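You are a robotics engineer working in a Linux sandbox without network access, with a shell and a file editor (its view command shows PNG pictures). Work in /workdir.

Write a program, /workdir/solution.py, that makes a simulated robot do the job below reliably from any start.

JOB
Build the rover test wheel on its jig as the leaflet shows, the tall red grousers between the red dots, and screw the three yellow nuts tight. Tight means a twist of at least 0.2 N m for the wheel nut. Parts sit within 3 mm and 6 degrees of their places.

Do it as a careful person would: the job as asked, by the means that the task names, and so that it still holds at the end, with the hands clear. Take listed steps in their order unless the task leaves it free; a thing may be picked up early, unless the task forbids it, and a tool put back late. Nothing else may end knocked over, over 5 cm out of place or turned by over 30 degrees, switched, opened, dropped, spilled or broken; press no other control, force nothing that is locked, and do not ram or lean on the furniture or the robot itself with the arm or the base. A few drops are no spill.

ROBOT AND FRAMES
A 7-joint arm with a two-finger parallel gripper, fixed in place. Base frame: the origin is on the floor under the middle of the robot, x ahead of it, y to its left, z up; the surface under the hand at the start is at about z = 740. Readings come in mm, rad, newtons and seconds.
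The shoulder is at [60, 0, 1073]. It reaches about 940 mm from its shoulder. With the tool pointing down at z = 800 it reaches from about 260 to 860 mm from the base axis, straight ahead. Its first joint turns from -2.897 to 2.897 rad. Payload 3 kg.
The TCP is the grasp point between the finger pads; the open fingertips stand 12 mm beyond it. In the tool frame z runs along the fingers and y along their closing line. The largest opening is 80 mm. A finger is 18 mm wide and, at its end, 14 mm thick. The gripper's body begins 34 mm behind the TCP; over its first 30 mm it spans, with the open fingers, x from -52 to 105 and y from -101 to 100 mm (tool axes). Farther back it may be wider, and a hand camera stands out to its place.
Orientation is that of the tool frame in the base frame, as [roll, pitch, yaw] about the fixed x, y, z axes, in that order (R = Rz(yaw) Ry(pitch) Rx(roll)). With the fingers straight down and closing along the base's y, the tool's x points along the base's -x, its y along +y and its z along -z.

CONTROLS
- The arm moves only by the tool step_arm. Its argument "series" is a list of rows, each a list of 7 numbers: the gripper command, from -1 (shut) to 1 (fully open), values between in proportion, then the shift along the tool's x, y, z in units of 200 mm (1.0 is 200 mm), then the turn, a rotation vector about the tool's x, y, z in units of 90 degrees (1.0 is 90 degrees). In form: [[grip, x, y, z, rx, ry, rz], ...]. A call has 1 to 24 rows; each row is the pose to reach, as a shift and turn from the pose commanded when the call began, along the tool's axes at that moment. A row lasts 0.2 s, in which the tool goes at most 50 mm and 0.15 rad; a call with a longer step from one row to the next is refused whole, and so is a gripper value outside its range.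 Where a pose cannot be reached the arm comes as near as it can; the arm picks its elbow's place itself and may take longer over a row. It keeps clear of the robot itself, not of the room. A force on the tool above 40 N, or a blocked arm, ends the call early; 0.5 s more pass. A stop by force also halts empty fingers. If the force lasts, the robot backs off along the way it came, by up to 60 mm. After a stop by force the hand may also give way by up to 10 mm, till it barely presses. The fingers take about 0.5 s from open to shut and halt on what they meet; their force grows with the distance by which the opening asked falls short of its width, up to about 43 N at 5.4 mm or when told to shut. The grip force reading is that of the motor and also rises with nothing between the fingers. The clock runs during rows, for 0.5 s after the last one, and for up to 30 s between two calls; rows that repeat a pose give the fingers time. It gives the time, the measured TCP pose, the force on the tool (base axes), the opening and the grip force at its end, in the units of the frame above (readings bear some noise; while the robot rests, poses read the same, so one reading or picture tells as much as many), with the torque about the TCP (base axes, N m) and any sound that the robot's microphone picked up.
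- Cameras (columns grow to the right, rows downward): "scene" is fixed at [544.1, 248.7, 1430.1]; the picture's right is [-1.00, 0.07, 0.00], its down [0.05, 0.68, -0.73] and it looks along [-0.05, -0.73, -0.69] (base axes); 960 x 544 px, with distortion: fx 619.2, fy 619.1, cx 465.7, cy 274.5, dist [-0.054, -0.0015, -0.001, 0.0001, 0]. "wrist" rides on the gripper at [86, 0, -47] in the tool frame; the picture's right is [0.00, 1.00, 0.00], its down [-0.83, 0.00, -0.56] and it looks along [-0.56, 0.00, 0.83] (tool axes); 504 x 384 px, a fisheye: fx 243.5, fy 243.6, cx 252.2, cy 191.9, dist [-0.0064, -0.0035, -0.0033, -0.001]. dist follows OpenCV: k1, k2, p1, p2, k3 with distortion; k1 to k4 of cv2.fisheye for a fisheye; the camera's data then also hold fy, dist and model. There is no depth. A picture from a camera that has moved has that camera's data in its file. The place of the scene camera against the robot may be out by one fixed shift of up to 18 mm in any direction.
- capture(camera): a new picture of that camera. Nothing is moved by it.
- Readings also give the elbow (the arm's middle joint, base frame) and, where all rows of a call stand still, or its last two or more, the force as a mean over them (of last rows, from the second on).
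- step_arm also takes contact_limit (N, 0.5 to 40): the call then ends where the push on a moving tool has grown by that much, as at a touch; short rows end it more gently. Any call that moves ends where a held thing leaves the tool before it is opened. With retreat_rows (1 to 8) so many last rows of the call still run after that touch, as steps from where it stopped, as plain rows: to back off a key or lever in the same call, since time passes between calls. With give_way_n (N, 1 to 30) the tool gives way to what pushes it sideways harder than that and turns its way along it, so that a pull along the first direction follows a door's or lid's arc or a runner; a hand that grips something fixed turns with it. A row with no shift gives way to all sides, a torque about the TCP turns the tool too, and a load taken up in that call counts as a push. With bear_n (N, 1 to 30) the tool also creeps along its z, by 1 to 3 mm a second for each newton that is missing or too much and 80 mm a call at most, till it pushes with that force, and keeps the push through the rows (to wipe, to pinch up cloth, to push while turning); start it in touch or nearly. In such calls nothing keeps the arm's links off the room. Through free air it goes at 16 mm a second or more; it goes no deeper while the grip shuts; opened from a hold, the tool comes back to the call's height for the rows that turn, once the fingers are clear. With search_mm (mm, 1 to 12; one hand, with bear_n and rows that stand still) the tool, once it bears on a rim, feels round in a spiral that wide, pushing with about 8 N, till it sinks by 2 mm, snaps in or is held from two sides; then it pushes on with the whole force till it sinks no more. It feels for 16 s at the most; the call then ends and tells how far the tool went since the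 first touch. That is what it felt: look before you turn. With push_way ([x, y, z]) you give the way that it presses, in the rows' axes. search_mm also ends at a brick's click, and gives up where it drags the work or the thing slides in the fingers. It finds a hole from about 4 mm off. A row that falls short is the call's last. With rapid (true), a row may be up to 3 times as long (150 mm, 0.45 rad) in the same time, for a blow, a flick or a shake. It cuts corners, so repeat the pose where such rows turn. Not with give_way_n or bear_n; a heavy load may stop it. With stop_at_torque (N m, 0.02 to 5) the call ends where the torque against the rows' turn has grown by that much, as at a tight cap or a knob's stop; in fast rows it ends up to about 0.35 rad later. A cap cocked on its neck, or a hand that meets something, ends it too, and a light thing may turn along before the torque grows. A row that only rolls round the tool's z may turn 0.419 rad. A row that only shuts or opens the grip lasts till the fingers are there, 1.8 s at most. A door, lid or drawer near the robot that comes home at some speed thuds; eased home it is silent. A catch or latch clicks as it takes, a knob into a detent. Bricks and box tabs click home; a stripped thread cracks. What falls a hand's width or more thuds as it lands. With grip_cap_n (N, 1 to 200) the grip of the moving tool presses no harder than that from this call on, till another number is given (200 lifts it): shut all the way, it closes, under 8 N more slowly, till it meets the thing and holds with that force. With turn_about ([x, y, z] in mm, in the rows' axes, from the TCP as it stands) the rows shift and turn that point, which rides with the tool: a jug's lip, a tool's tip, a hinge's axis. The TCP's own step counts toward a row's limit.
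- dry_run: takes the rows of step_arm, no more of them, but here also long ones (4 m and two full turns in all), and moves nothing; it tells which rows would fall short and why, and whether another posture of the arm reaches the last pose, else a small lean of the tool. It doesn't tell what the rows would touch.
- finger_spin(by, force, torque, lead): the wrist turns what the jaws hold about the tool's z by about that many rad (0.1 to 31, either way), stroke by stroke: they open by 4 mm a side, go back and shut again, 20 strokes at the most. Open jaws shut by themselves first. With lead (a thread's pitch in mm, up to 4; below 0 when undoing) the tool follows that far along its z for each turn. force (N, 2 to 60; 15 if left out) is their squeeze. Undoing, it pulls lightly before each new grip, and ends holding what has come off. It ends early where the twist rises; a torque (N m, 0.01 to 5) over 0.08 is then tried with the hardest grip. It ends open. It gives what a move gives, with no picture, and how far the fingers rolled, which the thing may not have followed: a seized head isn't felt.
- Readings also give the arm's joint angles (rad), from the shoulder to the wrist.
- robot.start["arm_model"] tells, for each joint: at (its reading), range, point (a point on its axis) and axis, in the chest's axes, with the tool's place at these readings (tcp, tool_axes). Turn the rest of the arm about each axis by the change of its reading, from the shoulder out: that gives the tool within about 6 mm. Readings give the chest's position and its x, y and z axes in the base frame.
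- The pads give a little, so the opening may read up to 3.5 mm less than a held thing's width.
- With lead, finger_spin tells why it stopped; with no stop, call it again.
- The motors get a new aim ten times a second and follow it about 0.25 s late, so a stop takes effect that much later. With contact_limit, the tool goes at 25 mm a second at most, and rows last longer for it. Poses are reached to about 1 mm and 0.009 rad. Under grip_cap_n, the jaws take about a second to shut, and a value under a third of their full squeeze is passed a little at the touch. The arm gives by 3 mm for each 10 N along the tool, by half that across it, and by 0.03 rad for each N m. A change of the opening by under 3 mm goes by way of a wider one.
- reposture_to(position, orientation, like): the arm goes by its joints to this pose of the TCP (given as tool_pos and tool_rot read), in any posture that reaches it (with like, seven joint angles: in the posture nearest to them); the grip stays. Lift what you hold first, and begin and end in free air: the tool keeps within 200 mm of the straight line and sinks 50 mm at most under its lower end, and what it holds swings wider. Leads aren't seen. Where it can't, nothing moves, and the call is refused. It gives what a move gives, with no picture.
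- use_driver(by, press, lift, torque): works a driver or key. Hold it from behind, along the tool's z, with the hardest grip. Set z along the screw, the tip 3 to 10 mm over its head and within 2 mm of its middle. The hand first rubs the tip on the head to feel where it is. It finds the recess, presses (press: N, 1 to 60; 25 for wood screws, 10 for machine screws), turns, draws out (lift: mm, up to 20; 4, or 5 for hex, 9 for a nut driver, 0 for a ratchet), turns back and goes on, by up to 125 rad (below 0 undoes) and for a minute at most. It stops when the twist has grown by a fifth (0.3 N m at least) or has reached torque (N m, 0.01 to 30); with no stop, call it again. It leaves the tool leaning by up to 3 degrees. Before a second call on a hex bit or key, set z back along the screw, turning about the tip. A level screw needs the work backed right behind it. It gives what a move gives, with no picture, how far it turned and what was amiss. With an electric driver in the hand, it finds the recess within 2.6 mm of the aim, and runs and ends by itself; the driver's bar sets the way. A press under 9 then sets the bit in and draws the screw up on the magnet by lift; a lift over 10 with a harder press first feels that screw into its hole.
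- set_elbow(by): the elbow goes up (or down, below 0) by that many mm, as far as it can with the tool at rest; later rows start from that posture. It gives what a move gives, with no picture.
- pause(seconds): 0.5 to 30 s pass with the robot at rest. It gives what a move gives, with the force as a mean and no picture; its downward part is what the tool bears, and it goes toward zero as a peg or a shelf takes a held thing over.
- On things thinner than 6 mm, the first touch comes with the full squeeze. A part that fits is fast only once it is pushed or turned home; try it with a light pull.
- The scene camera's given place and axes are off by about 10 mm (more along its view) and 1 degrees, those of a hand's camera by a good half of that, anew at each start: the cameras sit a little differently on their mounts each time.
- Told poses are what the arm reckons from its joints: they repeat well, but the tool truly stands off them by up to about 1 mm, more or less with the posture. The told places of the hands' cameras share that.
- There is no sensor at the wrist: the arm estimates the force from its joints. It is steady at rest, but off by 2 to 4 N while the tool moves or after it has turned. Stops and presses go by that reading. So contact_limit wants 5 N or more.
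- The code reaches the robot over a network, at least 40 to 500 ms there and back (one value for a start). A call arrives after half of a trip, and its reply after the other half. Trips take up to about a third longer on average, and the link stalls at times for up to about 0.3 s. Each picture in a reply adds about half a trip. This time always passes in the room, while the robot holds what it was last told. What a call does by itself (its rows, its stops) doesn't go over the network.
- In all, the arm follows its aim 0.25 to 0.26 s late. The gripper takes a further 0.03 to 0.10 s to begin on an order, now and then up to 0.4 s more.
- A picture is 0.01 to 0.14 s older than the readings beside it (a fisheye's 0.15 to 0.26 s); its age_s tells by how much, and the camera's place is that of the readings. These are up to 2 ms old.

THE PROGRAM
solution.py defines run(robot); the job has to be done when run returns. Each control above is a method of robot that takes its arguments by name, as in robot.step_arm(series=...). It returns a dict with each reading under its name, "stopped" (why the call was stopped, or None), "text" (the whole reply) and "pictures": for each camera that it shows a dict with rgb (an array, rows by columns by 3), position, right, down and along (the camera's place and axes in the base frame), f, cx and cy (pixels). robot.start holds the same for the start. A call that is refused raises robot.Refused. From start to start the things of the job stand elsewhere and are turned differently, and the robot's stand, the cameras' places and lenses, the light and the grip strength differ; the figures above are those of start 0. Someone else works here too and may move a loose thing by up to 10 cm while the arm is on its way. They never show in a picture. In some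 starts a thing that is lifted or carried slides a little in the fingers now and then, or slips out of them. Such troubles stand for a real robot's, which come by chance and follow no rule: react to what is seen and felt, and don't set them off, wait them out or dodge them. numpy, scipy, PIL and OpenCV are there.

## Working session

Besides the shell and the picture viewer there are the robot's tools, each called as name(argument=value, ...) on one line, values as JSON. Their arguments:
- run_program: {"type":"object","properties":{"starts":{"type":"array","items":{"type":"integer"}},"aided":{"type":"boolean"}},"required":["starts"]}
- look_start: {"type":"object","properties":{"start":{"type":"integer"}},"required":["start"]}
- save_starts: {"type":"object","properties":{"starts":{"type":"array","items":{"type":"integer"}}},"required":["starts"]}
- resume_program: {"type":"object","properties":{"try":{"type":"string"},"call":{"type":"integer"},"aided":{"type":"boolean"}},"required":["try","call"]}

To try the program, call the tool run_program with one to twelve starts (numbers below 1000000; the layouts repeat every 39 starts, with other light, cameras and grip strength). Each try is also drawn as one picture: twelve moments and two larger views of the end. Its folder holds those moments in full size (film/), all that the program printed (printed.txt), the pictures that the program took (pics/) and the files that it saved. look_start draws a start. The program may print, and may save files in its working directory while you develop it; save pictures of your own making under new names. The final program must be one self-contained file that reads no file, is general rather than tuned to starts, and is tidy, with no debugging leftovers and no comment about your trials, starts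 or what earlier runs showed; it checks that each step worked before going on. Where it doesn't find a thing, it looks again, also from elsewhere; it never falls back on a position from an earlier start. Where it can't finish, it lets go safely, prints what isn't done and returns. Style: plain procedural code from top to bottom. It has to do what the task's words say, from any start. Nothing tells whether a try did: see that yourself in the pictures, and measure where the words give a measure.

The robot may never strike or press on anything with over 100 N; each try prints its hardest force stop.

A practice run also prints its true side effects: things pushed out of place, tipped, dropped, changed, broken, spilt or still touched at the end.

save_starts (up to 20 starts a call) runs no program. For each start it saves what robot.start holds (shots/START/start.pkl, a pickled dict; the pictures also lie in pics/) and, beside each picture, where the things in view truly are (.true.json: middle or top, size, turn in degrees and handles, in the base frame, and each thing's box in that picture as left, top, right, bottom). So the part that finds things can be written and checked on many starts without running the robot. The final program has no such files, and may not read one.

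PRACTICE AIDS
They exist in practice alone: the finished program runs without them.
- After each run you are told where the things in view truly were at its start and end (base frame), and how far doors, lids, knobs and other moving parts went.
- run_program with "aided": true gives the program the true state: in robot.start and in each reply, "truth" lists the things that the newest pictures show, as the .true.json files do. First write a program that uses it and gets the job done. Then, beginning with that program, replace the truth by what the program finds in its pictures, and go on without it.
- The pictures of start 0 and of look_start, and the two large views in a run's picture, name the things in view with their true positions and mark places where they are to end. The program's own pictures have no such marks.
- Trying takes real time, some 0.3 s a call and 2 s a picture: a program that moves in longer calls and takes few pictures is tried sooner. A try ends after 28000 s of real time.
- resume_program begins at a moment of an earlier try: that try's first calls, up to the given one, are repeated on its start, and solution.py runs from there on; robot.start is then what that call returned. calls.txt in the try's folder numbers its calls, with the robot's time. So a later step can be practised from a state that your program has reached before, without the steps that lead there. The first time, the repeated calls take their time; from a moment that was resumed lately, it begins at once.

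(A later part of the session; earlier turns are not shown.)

```bash
cd /workdir; cat > dev/B.sh <<'E'
#!/bin/bash
for d in /workdir/runs/$1_*; do s=$(basename $d); echo "== $s $(tail -1 $d/log.txt | cut -d']' -f1)"; python3 /workdir/dev/S.py $s | grep -vE "^[0-9]+ nut\[[^]]*\] t0 P -?[0-9] \[[^]]*\] (sank )?seat0...\/[4-6].. ok$|^[0-9]+ - ok$|^[0-9]+ [a-z]+\[[^]]*\] t0 P -?[0-9] \[[^]]*\] sank ok$" | cut -c1-${2:-300}; done
E
chmod +x dev/B.sh; dev/B.sh 029
```

```text
== 029_start10 [765 1753.2 1744
22 flange[31 777 751] t0 P 2 [28 40 0 -38 697] T:hub [-45 787 752] t0 conf0.36/0.00 LOST leads0.81 close[-45 788 751] t1 p-0 q0.82
49 flange[-45 788 751] t1 P 6 [28 40 -0 -48 714] PRACTICE LOST T:hub [-159 814 752] t179 leads0.27 close[-158 814 767] t1 p0 q0.67
80 flange[-158 814 767] t1 P 10 [28 40 -25 -38 692] LOST T:hub [-168 810 752] t180 leads0.68 close[-167 810 767] t1 p-1 q0.69
110 flange[-167 810 767] t1 P 10 [28 40 -20 -38 701] LOST T:hub [-174 809 752] t180 leads0.68 close[-173 809 767] t1 p0 q0.69
140 flange[-173 809 767] t1 P 10 [28 40 -20 -38 702] LOST leads0.70 close[-173 809 767] t1 p0 q0.68
170 flange[-173 809 767] t1 P 4 [88 0 -20 -99 692 10 -59] DRAG2 LOST leads0.70 close[-173 809 767] t1 p0 q0.68
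197 flange[-173 809 767] t1 P 10 [28 40 -20 -38 702] LOST leads0.68 close[-175 808 767] t0 p0 q0.71
227 flange[-175 808 767] t0 P 10 [28 40 -20 -38 701] LOST T:hub [-185 804 752] t180 leads0.65 close[-185 805 767] t0 p-0 q0.71
257 flange[-185 805 767] t0 P 9 [28 40 -20 -40 700] LOST T:hub [-182 807 752] t180 leads0.69 close[-182 808 767] t1 p1 q0.70
287 flange[-182 808 767] t1 P 4 [88 0 -20 -48 690 10 -59] DRAG2 LOST leads0.70 close[-182 808 767] t1 p1 q0.71
314 flange[-182 808 767] t1 P 10 [28 40 -25 -37 692] LOST T:hub [-191 803 752] t180 leads0.67 close[-190 804 767] t1 p-1 q0.69
344 flange[-190 804 767] t1 P 10 [28 40 -20 -38 701] LOST leads0.69 close[-191 803 767] t1 p-1 q0.69
374 flange[-191 803 767] t1 P 10 [28 40 -20 -38 701] LOST T:hub [-195 802 752] t180 leads0.67 close[-195 803 767] t0 p-0 q0.69
404 flange[-195 803 767] t0 P 4 [88 0 -20 -49 688 10 -59] DRAG2 LOST leads0.68 close[-195 802 767] t0 p-0 q0.70
431 flange[-195 802 767] t0 P 10 [28 40 -20 -38 701] LOST T:hub [-198 802 752] t180 leads0.68 close[-197 802 767] t1 p0 q0.70
461 flange[-197 802 767] t1 P 10 [28 40 -20 -38 702] LOST T:hub [-208 798 752] t180 leads0.67 close[-207 798 767] t1 p0 q0.70
491 flange[-207 798 767] t1 P 10 [28 40 -20 -40 701] LOST T:hub [-211 796 752] t180 leads0.70 close[-211 796 767] t1 p0 q0.70
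521 flange[-211 796 767] t1 P 4 [88 0 -20 -67 689 -30 -52] DRAG2 LOST leads0.70 close[-211 797 767] t0 p0 q0.70
548 flange[-211 797 767] t0 P 10 [28 40 -20 -41 701] LOST T:hub [-215 795 752] t180 leads0.68 close[-214 795 767] t0 p0 q0.71
578 flange[-214 795 767] t0 P 9 [28 40 -20 -41 700] LOST T:hub [-218 794 752] t180 leads0.68 close[-217 794 767] t1 p-1 q0.69
608 flange[-217 794 767] t1 P 10 [28 40 -20 -42 700] LOST T:hub [-222 792 752] t180 leads0.68 close[-221 793 767] t1 p0 q0.71
638 flange[-221 793 767] t1 P 4 [88 0 -20 -86 683 -30 -52] DRAG2 LOST leads0.71 close[-221 793 767] t1 p1 q0.71
665 flange[-221 793 767] t1 P 9 [28 40 -20 -43 700] LOST T:hub [-226 791 752] t180 leads0.67 close[-225 792 767] t1 p0 q0.70
695 flange[-225 792 767] t1 P 10 [28 40 -20 -43 700] LOST T:hub [-229 790 752] t180 leads0.70 close[-229 791 767] t0 p0 q0.70
725 flange[-229 791 767] t0 P 9 [28 40 -20 -44 700] LOST T:hub [-239 786 752] t180 leads0.69 close[-238 787 767] t1 p0 q0.71
755 flange[-238 787 767] t1 P 4 [88 0 -20 -88 685 -30 -52] DRAG2 LOST
plain 0
== 029_start13 [225 469.1 596
22 flange[602 636 751] t0 P 11 [28 40 20 133 698] PRACTICE LOST T:hub [585 619 752] t0 leads0.84 close[584 619 751] t0 p0 q0.84
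55 flange[584 619 751] t0 P 6 [28 40 -15 -3 697] T:hub [649 615 752] t0 conf0.43/0.02 LOST leads0.79 close[649 615 751] t0 p0 q0.83
105 rim[334 428 765] t0 P -0 [17 30 0 -37 415] PRACTICE LOST T:slot[337 433 765] t0 leads0.80 close[337 433 765] t0 p-0 q0.80
153 tall[687 474 767] t0 P 1 [3 16 -5 -39 691] PRACTICE LOST T:tall[597 600 743] t90 leads0.56 close[596 600 743] t90 p6 q0.58
186 tall[596 600 743] t90 P- P- P- P- P- P 0 [3 16 -0 -32 588] ok
204 tall[596 600 743] t90 P- P- P- P- P- P -0 [3 16 0 -30 667] ok
223 tall[596 600 743] t90 P- P- P- P- P- 
plain 2
== 029_start15 [838 1979.4 1920
22 flange[512 658 750] t0 P 5 [28 40 -5 -112 711] PRACTICE LOST T:hub [275 404 752] t180 T:slot[376 395 765] t0 leads0.00 leads0.01 leads0.00 leads0.62 close[275 404 765] t0 p0 q0.69
109 flange[275 404 765] t0 P 2 [28 40 0 -125 380] LOST leads0.66 close[276 404 765] t0 p0 q0.69
139 flange[276 404 765] t0 P 2 [28 40 0 -125 380] LOST leads0.68 close[275 404 765] t0 p0 q0.68
169 flange[275 404 765] t0 P 2 [28 40 0 -125 380] LOST leads0.68 close[275 404 765] t0 p0 q0.69
199 flange[275 404 765] t0 P 2 [88 0 -0 -107 392 -46 39] DRAG2 FORCE206 LOST T:hub [273 405 752] t180 leads0.66 close[273 405 765] t0 p0 q0.69
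228 flange[273 405 765] t0 P 2 [28 40 0 -126 380] LOST leads0.68 close[273 405 765] t0 p-0 q0.69
258 flange[273 405 765] t0 P 2 [28 40 -0 -126 380] LOST leads0.67 close[273 405 766] t0 p0 q0.68
288 flange[273 405 766] t0 P 2 [28 40 -0 -126 380] LOST leads0.69 close[273 405 766] t0 p0 q0.68
318 flange[273 405 766] t0 P 2 [88 0 -0 -109 357 -46 39] DRAG2 LOST leads0.67 close[273 405 765] t0 p0 q0.68
347 flange[273 405 765] t0 P 2 [28 40 0 -126 380] LOST leads0.70 close[273 405 765] t0 p0 q0.69
377 flange[273 405 765] t0 P 2 [28 40 0 -126 380] LOST leads0.69 close[273 405 765] t0 p-0 q0.69
407 flange[273 405 765] t0 P 2 [28 40 -0 -126 380] LOST leads0.68 close[273 405 765] t0 p0 q0.69
437 flange[273 405 765] t0 P 2 [88 0 -0 -109 357 -46 39] DRAG2 LOST leads0.67 close[273 405 766] t0 p0 q0.68
466 flange[273 405 766] t0 P 2 [28 40 0 -126 380] LOST T:hub [274 407 752] t180 leads0.67 close[274 407 766] t0 p-0 q0.69
496 flange[274 407 766] t0 P 2 [28 40 0 -128 383] LOST leads0.68 close[274 407 765] t0 p-0 q0.69
526 flange[274 407 765] t0 P 2 [28 40 0 -128 382] LOST leads0.69 close[274 407 765] t0 p-0 q0.68
556 flange[274 407 765] t0 P 2 [88 0 -0 -113 372 -46 39] DRAG2 LOST T:hub [274 411 752] t180 leads0.67 close[274 412 765] t0 p0 q0.69
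585 flange[274 412 765] t0 P 2 [28 40 -0 -136 386] LOST leads0.69 close[274 412 765] t0 p0 q0.68
615 flange[274 412 765] t0 P 2 [28 40 -0 -136 387] LOST leads0.69 close[274 411 765] t0 p-0 q0.69
645 flange[274 411 765] t0 P 2 [28 40 0 -136 386] LOST leads0.69 close[274 411 766] t0 p0 q0.67
675 flange[274 411 766] t0 P 2 [88 0 -0 -109 363 -46 39] DRAG2 LOST leads0.67 close[274 412 765] t0 p-0 q0.68
704 flange[274 412 765] t0 P 2 [28 40 -0 -135 386] LOST leads0.69 close[274 411 765] t0 p0 q0.69
734 flange[274 411 765] t0 P 2 [28 40 0 -135 386] LOST leads0.68 close[274 412 765] t0 p0 q0.68
764 flange[274 412 765] t0 P 2 [28 40 0 -135 387] LOST leads0.69 close[274 412 765] t0 p-0 q0.69
794 flange[274 412 765] t0 P 2 [88 0 -0 -109 363 -46 39] DRAG2 LOST leads0.68 close[274 412 765] t0 p-0 q0.68
823 flange[274 412 765] t0 P 2 [28 40 0 -135 387] LOST
plain 0
== 029_start18 [779 1934.5 2469
0 - leads0.75 close[122 466 764] t0 p0 q0.80
43 flange[332 405 750] t0 P 2 [28 40 0 -97 413] SLIP54 PRACTICE LOST T:hub [329 405 752] t0 leads0.84 close[329 405 751] t0 p-0 q0.85
94 rim[122 466 764] t0 P -0 [17 30 -0 72 434] PRACTICE LOST T:slot[157 431 765] t0 leads0.83 close[157 430 764] t0 p-0 q0.80
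147 tall[568 501 768] t0 P 7 [38 50 -0 -119 630] PRACTICE LOST T:tall[494 447 762] t0 leads0.57 close[494 447 762] t0 p0 q0.52
178 tall[494 447 762] t0 P 11 [38 50 -15 72 567] SLIP187 LOST T:tall[463 430 743] t90 leads0.59 close[463 429 743] t90 p6 q0.52
207 tall[463 429 743] t90 P- P- P- P- P- P 0 [3 16 0 -21 531] BLOCKED sank ok
234 tall[463 429 743] t90 P- P- P- P- P- P -0 [3 16 -0 -20 614] ok
252 tall[463 429 743] t90 P- P- P- P- P- P 2 [88 0 -0 -4 502 -46 -39] DRAG2 LOST T:tall[418 391 743] t90 leads0.61 close[418 391 742] t90 p6 q0.63
277 tall[418 391 742] t90 P- P 20 [38 50 -25 -37 387] hold 0.30 0.48 *0.63[-2 1 2 1] 0.50 0.64
292 tall[280 431 762] t0 P 2 [3 16 0 99 409] T:tall[279 433 762] t0 ok
313 low[535 436 767] t0 P 5 [26 38 0 63 562] PRACTICE LOST T:low [479 440 762] t0 leads0.60 close[478 440 762] t0 p-0 q0.50
382 low[612 472 768] t0 P -0 [3 16 0 -25 653] SLIP391 LOST T:low [632 510 759] t106 leads0.61 close[632 510 759] t74 p73 q0.58
471 low[597 329 768] t0 P 1 [3 16 0 -17 556] hold 0.35 0.39 0.43 *0.76[3 -0 9 -24] 0.79 ok
493 keeper[391 815 748] t0 P 12 [25 38 40 116 713] PRACTICE LOST T:keep[396 663 748] t0 leads0.86 close[396 662 748] t0 p0 q0.88
526 keeper[396 662 748] t0 P 1 [25 38 0 42 663] hold 0.43 *0.58[-0 -0 3 0] 0.65 0.61 0.61 ok
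546 nut[465 327 759] t0 P -0 [25 38 0 -102 443] PRACTICE LOST T:whee[460 387 753] t0 leads0.70 close[460 387 753] t4 p-4 q0.54
576 nut[460 387 753] t4 P 1 [25 38 -5 1 478] sank seat0.16/6.0 ok
plain 7
== 029_start2 [778 1630.7 2063
22 flange[557 599 750] t0 P 2 [28 40 0 -74 698] PRACTICE LOST T:hub [538 570 757] t6 leads0.80 close[538 570 755] t7 p-1 q0.80
72 rim[360 365 765] t0 P -0 [17 30 0 -96 429] PRACTICE LOST leads0.68 close[426 512 798] t33 p29 q0.74
162 tall[671 327 767] t0 P 3 [3 16 0 -26 614] PRACTICE LOST T:tall[457 425 750] t86 leads0.57 close[457 425 749] t96 p18 q0.57
192 tall[457 425 749] t96 P- P- P 19 [45 58 30 146 432] T:hub [475 496 784] t3 hold 0.08 0.32 0.41 *0.59[2 0 6 -37] 0.57
210 tall[315 396 743] t90 P- P 20 [38 50 -25 -7 344] T:tall[284 385 743] t90 conf0.06/0.05 LOST leads0.57 close[282 386 749] t90 p-12 q0.52
233 tall[282 386 749] t90 P- P 19 [38 50 44 -23 561] conf0.36/0.36 LOST T:tall[268 371 743] t90 leads0.55 close[268 371 743] t91 p2 q0.51
264 tall[268 371 743] t91 P- P 17 [38 50 50 -21 530]
279 tall[315 396 762] t0 P 2 [3 16 0 -15 389] T:tall[318 397 762] t0 BLOCKED ok
362 low[671 407 767] t0 P -0 [3 16 0 -31 661] PRACTICE LOST T:low [721 456 744] t90 leads0.60 close[721 455 743] t91 p8 q0.61
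392 low[721 455 743] t91 P- P- P 10 [45 58 -10 -57 702] 
407 low[375 336 743] t90 P- P 18 [26 38 -25 38 377] T:low [376 337 744] t90 FORCE418 LOST leads0.53 close[377 337 743] t89 p7 q0.56
438 low[377 337 743] t89 P- P 17 [26 38 -25 38 379]
452 low[315 396 762] t0 P -0 [3 16 0 -45 403] T:low [314 398 762] t0 ok
512 keeper[363 676 748] t0 P -0 [25 38 0 106 662] PRACTICE LOST T:keep[384 644 748] t0 leads0.84 close[384 644 748] t1 p1 q0.84
615 nut[539 250 759] t0 P -0 [25 38 0 -91 462] PRACTICE LOST T:whee[512 319 759] t0 leads0.64 close[512 319 759] t4 p-0 q0.57
645 nut[512 319 759] t4 P 0 [25 38 -0 8 475] hold 0.37 *0.51[0 0 -1 3] 0.49 0.70 0.70 sank seat0.19/5.3 ok
plain 10
== 029_start20 [627 1453.2 1978
22 flange[769 234 751] t0 P 2 [28 40 0 -32 667] PRACTICE LOST T:hub [781 270 752] t0 leads0.85 close[781 270 751] t0 p-0 q0.88
70 rim[450 352 765] t0 P -0 [17 30 0 -59 452] PRACTICE LOST T:slot[461 350 765] t0 leads0.84 close[461 350 765] t0 p-0 q0.86
140 tall[543 87 768] t0 P -0 [3 16 0 -56 415] PRACTICE LOST T:tall[739 290 762] t0 leads0.18 leads0.61 close[739 290 762] t0 p0 q0.65
236 low[536 138 768] t0 P 0 [3 16 0 -62 425] PRACTICE LOST T:low [557 157 768] t0 leads0.60 close[556 157 768] t1 p-1 q0.61
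361 keeper[721 517 748] t0 P 5 [25 38 -15 -48 714] PRACTICE LOST T:keep[686 454 748] t0 leads0.86 close[686 454 748] t0 p0 q0.88
414 nut[465 140 759] t0 P -0 [25 38 0 -67 353] seat0.32/5.6 REACH SHORT ok REACH SHORT REACH SHORT ok REACH SHORT REACH SHORT ok
476 nut[466 85 759] t0 REACH SHORT FORCE478 P -0 [25 38 0 -135 340] seat0.11/6.0 ok
plain 12
== 029_start33 [777 1795.8 1776
22 flange[119 775 750] t0 P 2 [28 40 0 -29 697] PRACTICE LOST T:hub [112 788 752] t180 leads0.69 close[113 787 766] t0 p0 q0.62
53 flange[113 787 766] t0 P 4 [28 40 -0 -43 706] LOST leads0.64 close[113 787 766] t0 p0 q0.66
84 flange[113 787 766] t0 P 4 [28 40 0 -43 706] LOST leads0.67 close[113 787 766] t0 p0 q0.62
114 flange[113 787 766] t0 P 4 [28 40 0 -43 706] LOST leads0.66 close[113 787 766] t0 p-0 q0.65
144 flange[113 787 766] t0 P 2 [88 0 -0 -134 681 -30 -52] DRAG2 LOST leads0.66 close[113 787 766] t0 p-0 q0.66
174 flange[113 787 766] t0 P 4 [28 40 -0 -43 706] LOST leads0.61 close[113 787 766] t0 p-0 q0.64
204 flange[113 787 766] t0 P 4 [28 40 -0 -43 706] LOST leads0.68 close[113 787 766] t0 p0 q0.66
234 flange[113 787 766] t0 P 3 [28 40 0 -43 706] LOST leads0.67 close[113 787 766] t0 p0 q0.66
264 flange[113 787 766] t0 P 2 [88 0 -0 -134 681 -30 -52] DRAG2 LOST leads0.68 close[113 787 766] t0 p0 q0.64
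294 flange[113 787 766] t0 P 4 [28 40 0 -43 706] LOST leads0.67 close[114 787 766] t0 p-0 q0.66
324 flange[114 787 766] t0 P 4 [28 40 -0 -43 706] LOST leads0.68 close[113 787 766] t0 p0 q0.62
354 flange[113 787 766] t0 P 4 [28 40 -0 -43 706] LOST leads0.66 close[113 787 766] t0 p0 q0.64
384 flange[113 787 766] t0 P 2 [88 0 -0 -134 681 -30 -52] DRAG2 LOST leads0.67 close[113 787 766] t0 p-0 q0.68
411 flange[113 787 766] t0 P 4 [28 40 0 -43 706] LOST leads0.68 close[113 787 766] t0 p-0 q0.64
441 flange[113 787 766] t0 P 4 [28 40 -0 -43 706] LOST leads0.68 close[113 787 766] t0 p-0 q0.67
471 flange[113 787 766] t0 P 4 [28 40 0 -43 706] LOST leads0.68 close[113 787 766] t0 p0 q0.65
501 flange[113 787 766] t0 P 2 [88 0 -0 -134 681 -30 -52] DRAG2 LOST leads0.65 close[114 787 766] t0 p0 q0.64
528 flange[114 787 766] t0 P 4 [28 40 0 -43 706] LOST leads0.67 close[113 787 766] t0 p0 q0.63
558 flange[113 787 766] t0 P 4 [28 40 -0 -43 706] LOST leads0.67 close[113 787 766] t0 p0 q0.66
588 flange[113 787 766] t0 P 4 [28 40 -0 -43 706] LOST leads0.64 close[113 787 766] t0 p0 q0.62
618 flange[113 787 766] t0 P 2 [88 0 -0 -134 681 -30 -52] DRAG2 LOST leads0.69 close[114 787 766] t0 p0 q0.67
648 flange[114 787 766] t0 P 4 [28 40 0 -43 706] LOST leads0.67 close[114 787 766] t0 p0 q0.65
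678 flange[114 787 766] t0 P 4 [28 40 0 -43 706] LOST leads0.64 close[113 787 766] t0 p0 q0.65
708 flange[113 787 766] t0 P 4 [28 40 0 -43 706] LOST leads0.68 close[114 787 766] t0 p-0 q0.68
738 flange[114 787 766] t0 P 2 [88 0 -0 -134 681 -30 -52] DRAG2 LOST leads0.67 close[114 787 766] t0 p0 q0.67
765 flange[114 787 766] t0 P 4 [28 40 -0 -43 706] LOST
plain 0
== 029_start8 [769 1937.8 2408
22 flange[556 669 751] t0 P 10 [28 40 15 111 709] PRACTICE LOST leads0.81 close[557 669 751] t0 p-0 q0.81
74 rim[375 401 765] t0 P -0 [17 30 0 0 391] PRACTICE LOST T:slot[396 398 765] t0 leads0.77 close[396 398 765] t0 p0 q0.73
104 rim[396 398 765] t0 P -0 [17 30 0 62 487] hold 0.12 *0.75[1 -0 7 -1] 0.20 0.75 0.75 ok
122 tall[649 498 768] t0 P 0 [3 16 0 -42 692] PRACTICE LOST T:tall[583 524 743] t90 leads0.54 close[583 524 743] t89 p4 q0.52
153 tall[583 524 743] t89 P- P- P- P- P- P -0 [3 16 0 -35 569] ok
171 tall[583 524 743] t89 P- P- P- P- P- P -0 [3 16 0 -33 646] SLIP180 LOST T:tall[529 484 762] t0 leads0.49 close[529 484 762] t0 p-0 q0.59
200 tall[583 524 743] t89 P- P- P- P- P- P 4 [3 16 -5 16 587] ok
218 tall[583 524 743] t89 P- P- P- P- P- P 2 [99 70 -0 57 662] DRAG LOST T:tall[354 407 743] t90 leads0.64 close[354 407 743] t90 p6 q0.56
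248 tall[354 407 743] t90 P- P 17 [38 50 50 -2 555] SLIP260 LOST T:tall[302 393 743] t90 leads0.55 close[302 393 742] t90 p6 q0.56
280 tall[302 393 742] t90 P- P 17 [38 50 50 3 499]
294 tall[375 407 762] t0 P 2 [3 16 0 -70 431] T:tall[376 405 762] t180 ok
334 low[553 397 767] t0 P 5 [26 38 -0 49 550] hold 0.39 *0.52[1 0 7 -2] 0.53 0.55 0.53 ok
390 low[721 423 767] t0 P 1 [3 16 -5 -34 695] PRACTICE LOST T:low [682 499 750] t90 leads0.43 close[682 499 749] t90 p9 q0.54
420 low[682 499 749] t90 P- P- P 10 [26 38 -15 -50 693] hold *0.33[1 0 -0 0] 0.34 0.35 0.35 0.35
435 low[355 407 743] t90 P- P 17 [26 38 -25 29 406] T:low [354 408 744] t90 hold *0.35[-0 0 -0 0] 0.33 0.37 0.42 0.49
449 low[335 427 762] t0 P 0 [3 16 0 -75 437] T:low [334 427 762] t180 ok
468 low[633 321 768] t0 P 1 [3 16 0 -19 583] 
491 keeper[412 762 748] t0 P 5 [25 38 -25 -61 693] PRACTICE LOST T:keep[412 761 748] t0 leads0.84 close[412 761 748] t1 p-1 q0.83
542 nut[484 347 758] t0 P -0 [25 38 0 -42 469] PRACTICE LOST leads0.72 close[482 347 759] t7 p-6 q0.49
572 nut[482 347 759] t7 P 1 [25 38 0 -118 470] hold 0.13 *0.65[-0 -0 4 -5] 0.65 0.66 0.66 seat0.32/5.5 ok
plain 6grep: warning: stray \ before /
grep: warning: stray \ before /
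grep: warning: stray \ before /
grep: warning: stray \ before /
grep: warning: stray \ before /
grep: warning: stray \ before /
grep: warning: stray \ before /
grep: warning: stray \ before /
```

```bash
cd /workdir && ls && wc -l src/*.py && cat src/10_head.py src/20_models.py
```

```text
dev
lay.py
lay2.py
pics
runs
shots
solution.py
src
src_019
src_022
src_027
start0
v
  102 src/10_head.py
  175 src/20_models.py
  286 src/30_vision.py
   47 src/35_calibration.py
  154 src/40_arm.py
  145 src/50_stock.py
  262 src/60_plan.py
  238 src/70_handling.py
   34 src/75_nuts.py
  207 src/80_run.py
 1650 total
"""Builds the rover test wheel on its jig.

Order of the leaflet: hub flange, slotted rim, three tall grousers, six low
grousers, keeper disc, three nuts.  Every thing is found by fitting a model of
its edges to the pictures of the hand camera, which is calibrated first.
Lengths are mm, angles degrees unless they are joint angles or rotation
vectors, and a pose is a 4 x 4 matrix in the base frame.
"""
import itertools

import cv2
import numpy as np
from numpy.linalg import inv, norm
from scipy.ndimage import gaussian_filter1d
from scipy.optimize import least_squares
from scipy.spatial.transform import Rotation

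TABLE = 740.0
SHOULDER = np.array([60.0, 0.0, 1073.0])
STUD_RADIUS = 32.0          # of the circle that the three studs stand on
STUD_TOP = 105.0            # heights over the foot of the jig
FLANGE_SEAT = 30.0
RIM_SEAT = 38.0
KEEPER_SEAT = 88.0
NUT_SEAT = 92.0
THREAD = 6.0                # a nut that rests on the thread stands this high over its seat
PITCH = 1.0
TORQUE = 0.35               # N m, to which the nuts are turned where the grip allows
TIGHT = 0.22                # N m, which they have to take; the job asks for 0.2
SLOT_BACK = 48.5            # from the rim's axis to the back of a grouser
SLOT_FLOOR = 5.0
LENGTH = {"tall": 37.5, "low": 25.5}
COUNT = {"flange": 1, "rim": 1, "tall": 3, "low": 6, "keeper": 1, "nut": 3}     # in the leaflet's order
NAMES = {"flange": "hub flange", "rim": "slotted rim", "tall": "tall grousers",
         "low": "low grousers", "keeper": "keeper disc", "nut": "tight wheel nuts"}

state = {}


# ---------------------------------------------------------------- poses

def frame(x=0.0, y=0.0, z=0.0, yaw=0.0, pitch=0.0, roll=0.0):
    pose = np.eye(4)
    pose[:3, :3] = Rotation.from_euler("xyz", [roll, pitch, yaw], degrees=True).as_matrix()
    pose[:3, 3] = x, y, z
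    return pose


def step_pose(step):
    """Pose (or poses) of a shift and a rotation vector."""
    step = np.asarray(step, float)
    pose = np.tile(np.eye(4), step.shape[:-1] + (1, 1))
    pose[..., :3, :3] = Rotation.from_rotvec(step[..., 3:]).as_matrix()
    pose[..., :3, 3] = step[..., :3]
    return pose


def step_between(a, b):
    """Shift and rotation vector from pose a to pose b, in the axes of a."""
    change = inv(a) @ b
    return np.r_[change[:3, 3], Rotation.from_matrix(change[:3, :3]).as_rotvec()]


def is_near(a, b, distance, angle):
    step = step_between(a, b)
    return norm(step[:3]) < distance and np.degrees(norm(step[3:])) < angle


def apply(pose, points):
    return points @ np.swapaxes(pose[..., :3, :3], -1, -2) + pose[..., None, :3, 3]


def shifted(pose, x=0.0, y=0.0, z=0.0):
    pose = pose.copy()
    pose[:3, 3] += x, y, z
    return pose


def unit(vectors):
    return vectors / (norm(vectors, axis=-1, keepdims=True) + 1e-9)


def heading(angle):
    return np.array([np.cos(np.radians(angle)), np.sin(np.radians(angle)), 0.0])


def angle_of(vector):
    return np.degrees(np.arctan2(vector[1], vector[0]))


def wrap(angle, period=360.0):
    return (angle + period / 2) % period - period / 2


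def tilt_of(pose):
    return np.degrees(np.arccos(np.clip(pose[2, 2], -1, 1)))


def spread(x, y, z, about_x, about_y, about_z):
    return np.r_[x, y, z, np.radians([about_x, about_y, about_z])]


# ---------------------------------------------------------------- models
# A solid is ("box", x0, x1, y0, y1, z0, z1) or ("tube", x, y, inner, outer, z0, z1).
# An edge sample is a row of point, tangent, the normals of its two faces and,
# for the outline of a cylinder, the signed radius.

def line_edge(a, b, normal, other_normal, gap):
    a, b = np.array(a, float), np.array(b, float)
    count = max(1, int(norm(b - a) / gap))
    return [np.r_[a + (b - a) * (k + 0.5) / count, unit(b - a), normal, other_normal, 0]
            for k in range(count)]


def circle_edge(x, y, z, radius, up, outward, gap):
    count = max(8, int(2 * np.pi * radius / gap))
    return [np.r_[[x, y, z] + radius * heading(a), heading(a + 90), 0, 0, up, outward * heading(a), 0]
            for a in np.arange(count) * 360 / count]


def solid_edges(solid, gap):
    rows = []
    if solid[0] == "tube":
        _, x, y, inner, outer, low, high = solid
        rows += circle_edge(x, y, high, outer, 1, 1, gap) + circle_edge(x, y, low, outer, -1, 1, gap)
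        if inner:
            rows += circle_edge(x, y, high, inner, 1, 0, gap) + circle_edge(x, y, low, inner, -1, 0, gap)
        for z in np.arange(low + gap, high - gap / 2, gap):
            rows += [np.r_[x, y, z, 0, 0, 1, np.zeros(6), side * outer] for side in (-1, 1)]
        return rows
    limits, axes = np.reshape(solid[1:], (3, 2)).astype(float), np.eye(3)
    for along, i, j in itertools.product(range(3), (0, 1), (0, 1)):
        u, v = (along + 1) % 3, (along + 2) % 3
        corner = axes[u] * limits[u, i] + axes[v] * limits[v, j]
        a, b = (corner + axes[along] * end for end in limits[along])
        rows += line_edge(a, b, axes[u] * (2 * i - 1), axes[v] * (2 * j - 1), gap)
    return rows


def distance_to(solids, points):
    """Distance of points from the solids, negative inside."""
    nearest = np.full(points.shape[:-1], np.inf)
    x, y, z = points[..., 0], points[..., 1], points[..., 2]
    for shape, a, b, c, d, low, high in solids:
        gaps = [np.maximum(low - z, z - high)]
        if shape == "box":
            gaps += [np.maximum(a - x, x - b), np.maximum(c - y, y - d)]
        else:
            radius = np.hypot(x - a, y - b)
            gaps.append(np.maximum(c - radius, radius - d) if c else radius - d)
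        outside = np.sqrt(sum(np.maximum(gap, 0) ** 2 for gap in gaps))
        nearest = np.minimum(nearest, outside + np.minimum(np.maximum.reduce(gaps), 0))
    return nearest


def skin_of(solids, gap):
    """Points at most gap apart all over the solids' surfaces."""
    points = []
    for shape, a, b, c, d, low, high in solids:
        spans = [(a, b), (c, d), (low, high)] if shape == "box" else [(c, d), (0, 2 * np.pi * d), (low, high)]
        u, v, z = np.meshgrid(*[np.linspace(first, last, int((last - first) / gap) + 2) for first, last in spans])
        if shape == "tube":
            u, v = a + u * np.cos(v / d), b + u * np.sin(v / d)
        outside = np.ones(z.shape, bool)
        outside[1:-1, 1:-1, 1:-1] = False
        points.append(np.column_stack([u[outside], v[outside], z[outside]]))
    return np.vstack(points)


def make_model(solids, gap, colour, turn, marks=(), rests=(np.eye(4),)):
    """turn is the smallest turn about z that maps the thing onto itself (0: any);
    rests are the ways in which it can lie or lean, the upright one first."""
    edges = np.array([row for solid in solids for row in solid_edges(solid, gap)])
    for normal, other in ((6, 9), (9, 6)):
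        beyond = edges[:, :3] + 0.2 * edges[:, normal:normal + 3] - 0.2 * edges[:, other:other + 3]
        above = beyond + 0.4 * edges[:, other:other + 3]
        flush = (distance_to(solids, beyond) < 0) & (distance_to(solids, above) > 0)
        edges = edges[~flush]
    hull = edges[edges[:, 12] == 0, :3]
    low, high = hull.min(0), hull.max(0)
    random = np.random.default_rng(0)
    body = random.uniform(low, high, (4000, 3))
    edges = random.permutation(np.vstack([edges, *marks]))
    return dict(solids=solids, edges=edges, marks=marks, hull=hull, skin=skin_of(solids, 1.8),
                body=body[distance_to(solids, body) < -0.4][:50], middle=(low + high) / 2,
                size=norm(high - low) / 2, colour=colour, turn=turn,
                rests=[shifted(rest, z=-(hull @ rest[2, :3]).min()) for rest in rests])


def hole_marks(z):
    return [circle_edge(*(STUD_RADIUS * heading(a))[:2], z, 3.35, 1, 0, 1.2) for a in (0, 120, 240)]


def rim_marks():
    up = [0, 0, 1]
    outline = [(60, 1.8), (53.7, 1.8), (53.7, 5.35), (48.1, 5.35)]
    outline += [(r, -side) for r, side in reversed(outline)]
    marks = hole_marks(4.7)
    for a in range(0, 360, 40):
        corners = apply(frame(yaw=a), np.array([(r, side, 50.0) for r, side in outline]))
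        marks += [line_edge(p, q, up, up, 2.5) for p, q in zip(corners, corners[1:])]
    for a, side in itertools.product((0, 120, 240), (-12.5, 12.5)):
        marks.append(circle_edge(*(52 * heading(a + side))[:2], 50.1, 3.1, 1, 0, 1.5))
    return marks


def leaflet_marks():
    front = [-1, 0, 0]
    return ([line_edge((0, y, 8), (0, y, 269), front, front, 14) for y in (-67, 67)]
            + [line_edge((0, -200, z), (0, 200, z), front, front, 14) for z in (94.5, 182.5, 269)])


def grouser_model(kind, colour):
    length = LENGTH[kind]
    droop = np.degrees(np.arctan2(3.3, length - 4.7))
    rests = [np.eye(4)] + [frame(pitch=pitch, roll=90) for pitch in (droop, -90, -12, -35, -60, 35, 60, 90)]
    return make_model([("box", 0, 4.7, -4.8, 4.8, 0, 45), ("box", 4.7, length, -1.5, 1.5, 0, 45)],
                      1.5, colour, 360, rests=rests)


def tipped(*angles):
    return [frame(pitch=angle) for angle in angles]


MODELS = {
    "jig": make_model(
        [("box", -65, 65, -65, 65, 0, 6), ("tube", 0, 0, 0, 41.3, 6, 29.3)]
        + [("tube", *(STUD_RADIUS * heading(a))[:2], 0, 2.9, 29.3, STUD_TOP) for a in (0, 120, 240)]
        + [("tube", x, y, 0, 4, 6, 9) for x in (-55, 55) for y in (-55, 55)], 4, None, 360),
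    "board": make_model([("box", -140, 140, -80, 80, 0, 6)], 7, "grey", 180),
    "clip": make_model([("box", 6.5, 22, -5.5, 5.5, 0, 10)], 4, None, 360),
    "leaflet": make_model([("box", 0, 3, -210, 210, 0, 300)], 14, None, 360, leaflet_marks(),
                          [frame(z=3.5, pitch=30)]),
    "flange": make_model([("tube", 0, 0, 0, 41, 0, 8), ("tube", 0, 0, 0, 13.8, 8, 22.5)],
                         4, "blue", 120, hole_marks(8), tipped(0, 15, 35)),
    "rim": make_model([("tube", 0, 0, 43.3, 60.1, 0, 50), ("tube", 0, 0, 14.4, 43.3, 0, 4.7)],
                      5, None, 120, rim_marks(), tipped(0, 10, 25)),
    "keeper": make_model([("tube", 0, 0, 0, 57.9, 0, 4.2), ("tube", 0, 0, 0, 12.4, 4.2, 16.5)],
                         4, "green", 120, hole_marks(4.2), tipped(0, 15, 35)),
    "tall": grouser_model("tall", "red"),
    "low": grouser_model("low", "black"),
    "nut": make_model([("tube", 0, 0, 3.1, 6.7, 0, 13.8), ("tube", 0, 0, 3.1, 12.2, 13.8, 25.6)],
                      2, "yellow", 0, rests=tipped(0, 68, 90, 180)),
}
CLIPS = [frame(x, y, 6) for x in (-46, 21, 88) for y in (-52, 0, 52)]
CAMERA = frame(85.7, 0, -46.6, pitch=-34.23) @ frame(yaw=90)


def hand_solids(opening):
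    """The hand in the tool frame: six boxes of the fingers, then body, wrist, plug and camera."""
    half = opening / 2
    solids = []
    for inner, outer, width, back, front in ((0, 14, 9, -6, 12), (6, 19, 10, -14, -6), (8, 25, 10.5, -34, -14)):
        solids += [("box", -width, width, half + inner, half + outer, back, front),
                   ("box", -width, width, -half - outer, -half - inner, back, front)]
    return solids + [("box", -22, 22, -102, 102, -105, -34), ("tube", 0, 0, 0, 55, -280, -105),
                     ("box", -52, 33, -32, 32, -105, -44),
                     ("box", 70, 100, -16, 16, -80, -53), ("box", 70, 112, -16, 16, -90, -63)]


def middle_of(kind, pose):
    return pose[..., :3, :3] @ MODELS[kind]["middle"] + pose[..., :3, 3]


def twins(kind, pose):
    """All the poses in which the thing looks and fits the same."""
    if kind in LENGTH:
        return [pose, pose @ frame(z=45, roll=180)]
    return [pose @ frame(yaw=a) for a in range(0, 360, MODELS[kind]["turn"] or 15)]


def misfit(kind, pose, wanted):
    """Distance and angle between two poses of a thing."""
    distance = norm(middle_of(kind, pose) - middle_of(kind, wanted))
    if kind == "nut":
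        return distance, tilt_of(inv(wanted) @ pose)
    return distance, min(np.degrees(norm(step_between(wanted, twin)[3:])) for twin in twins(kind, pose))
```

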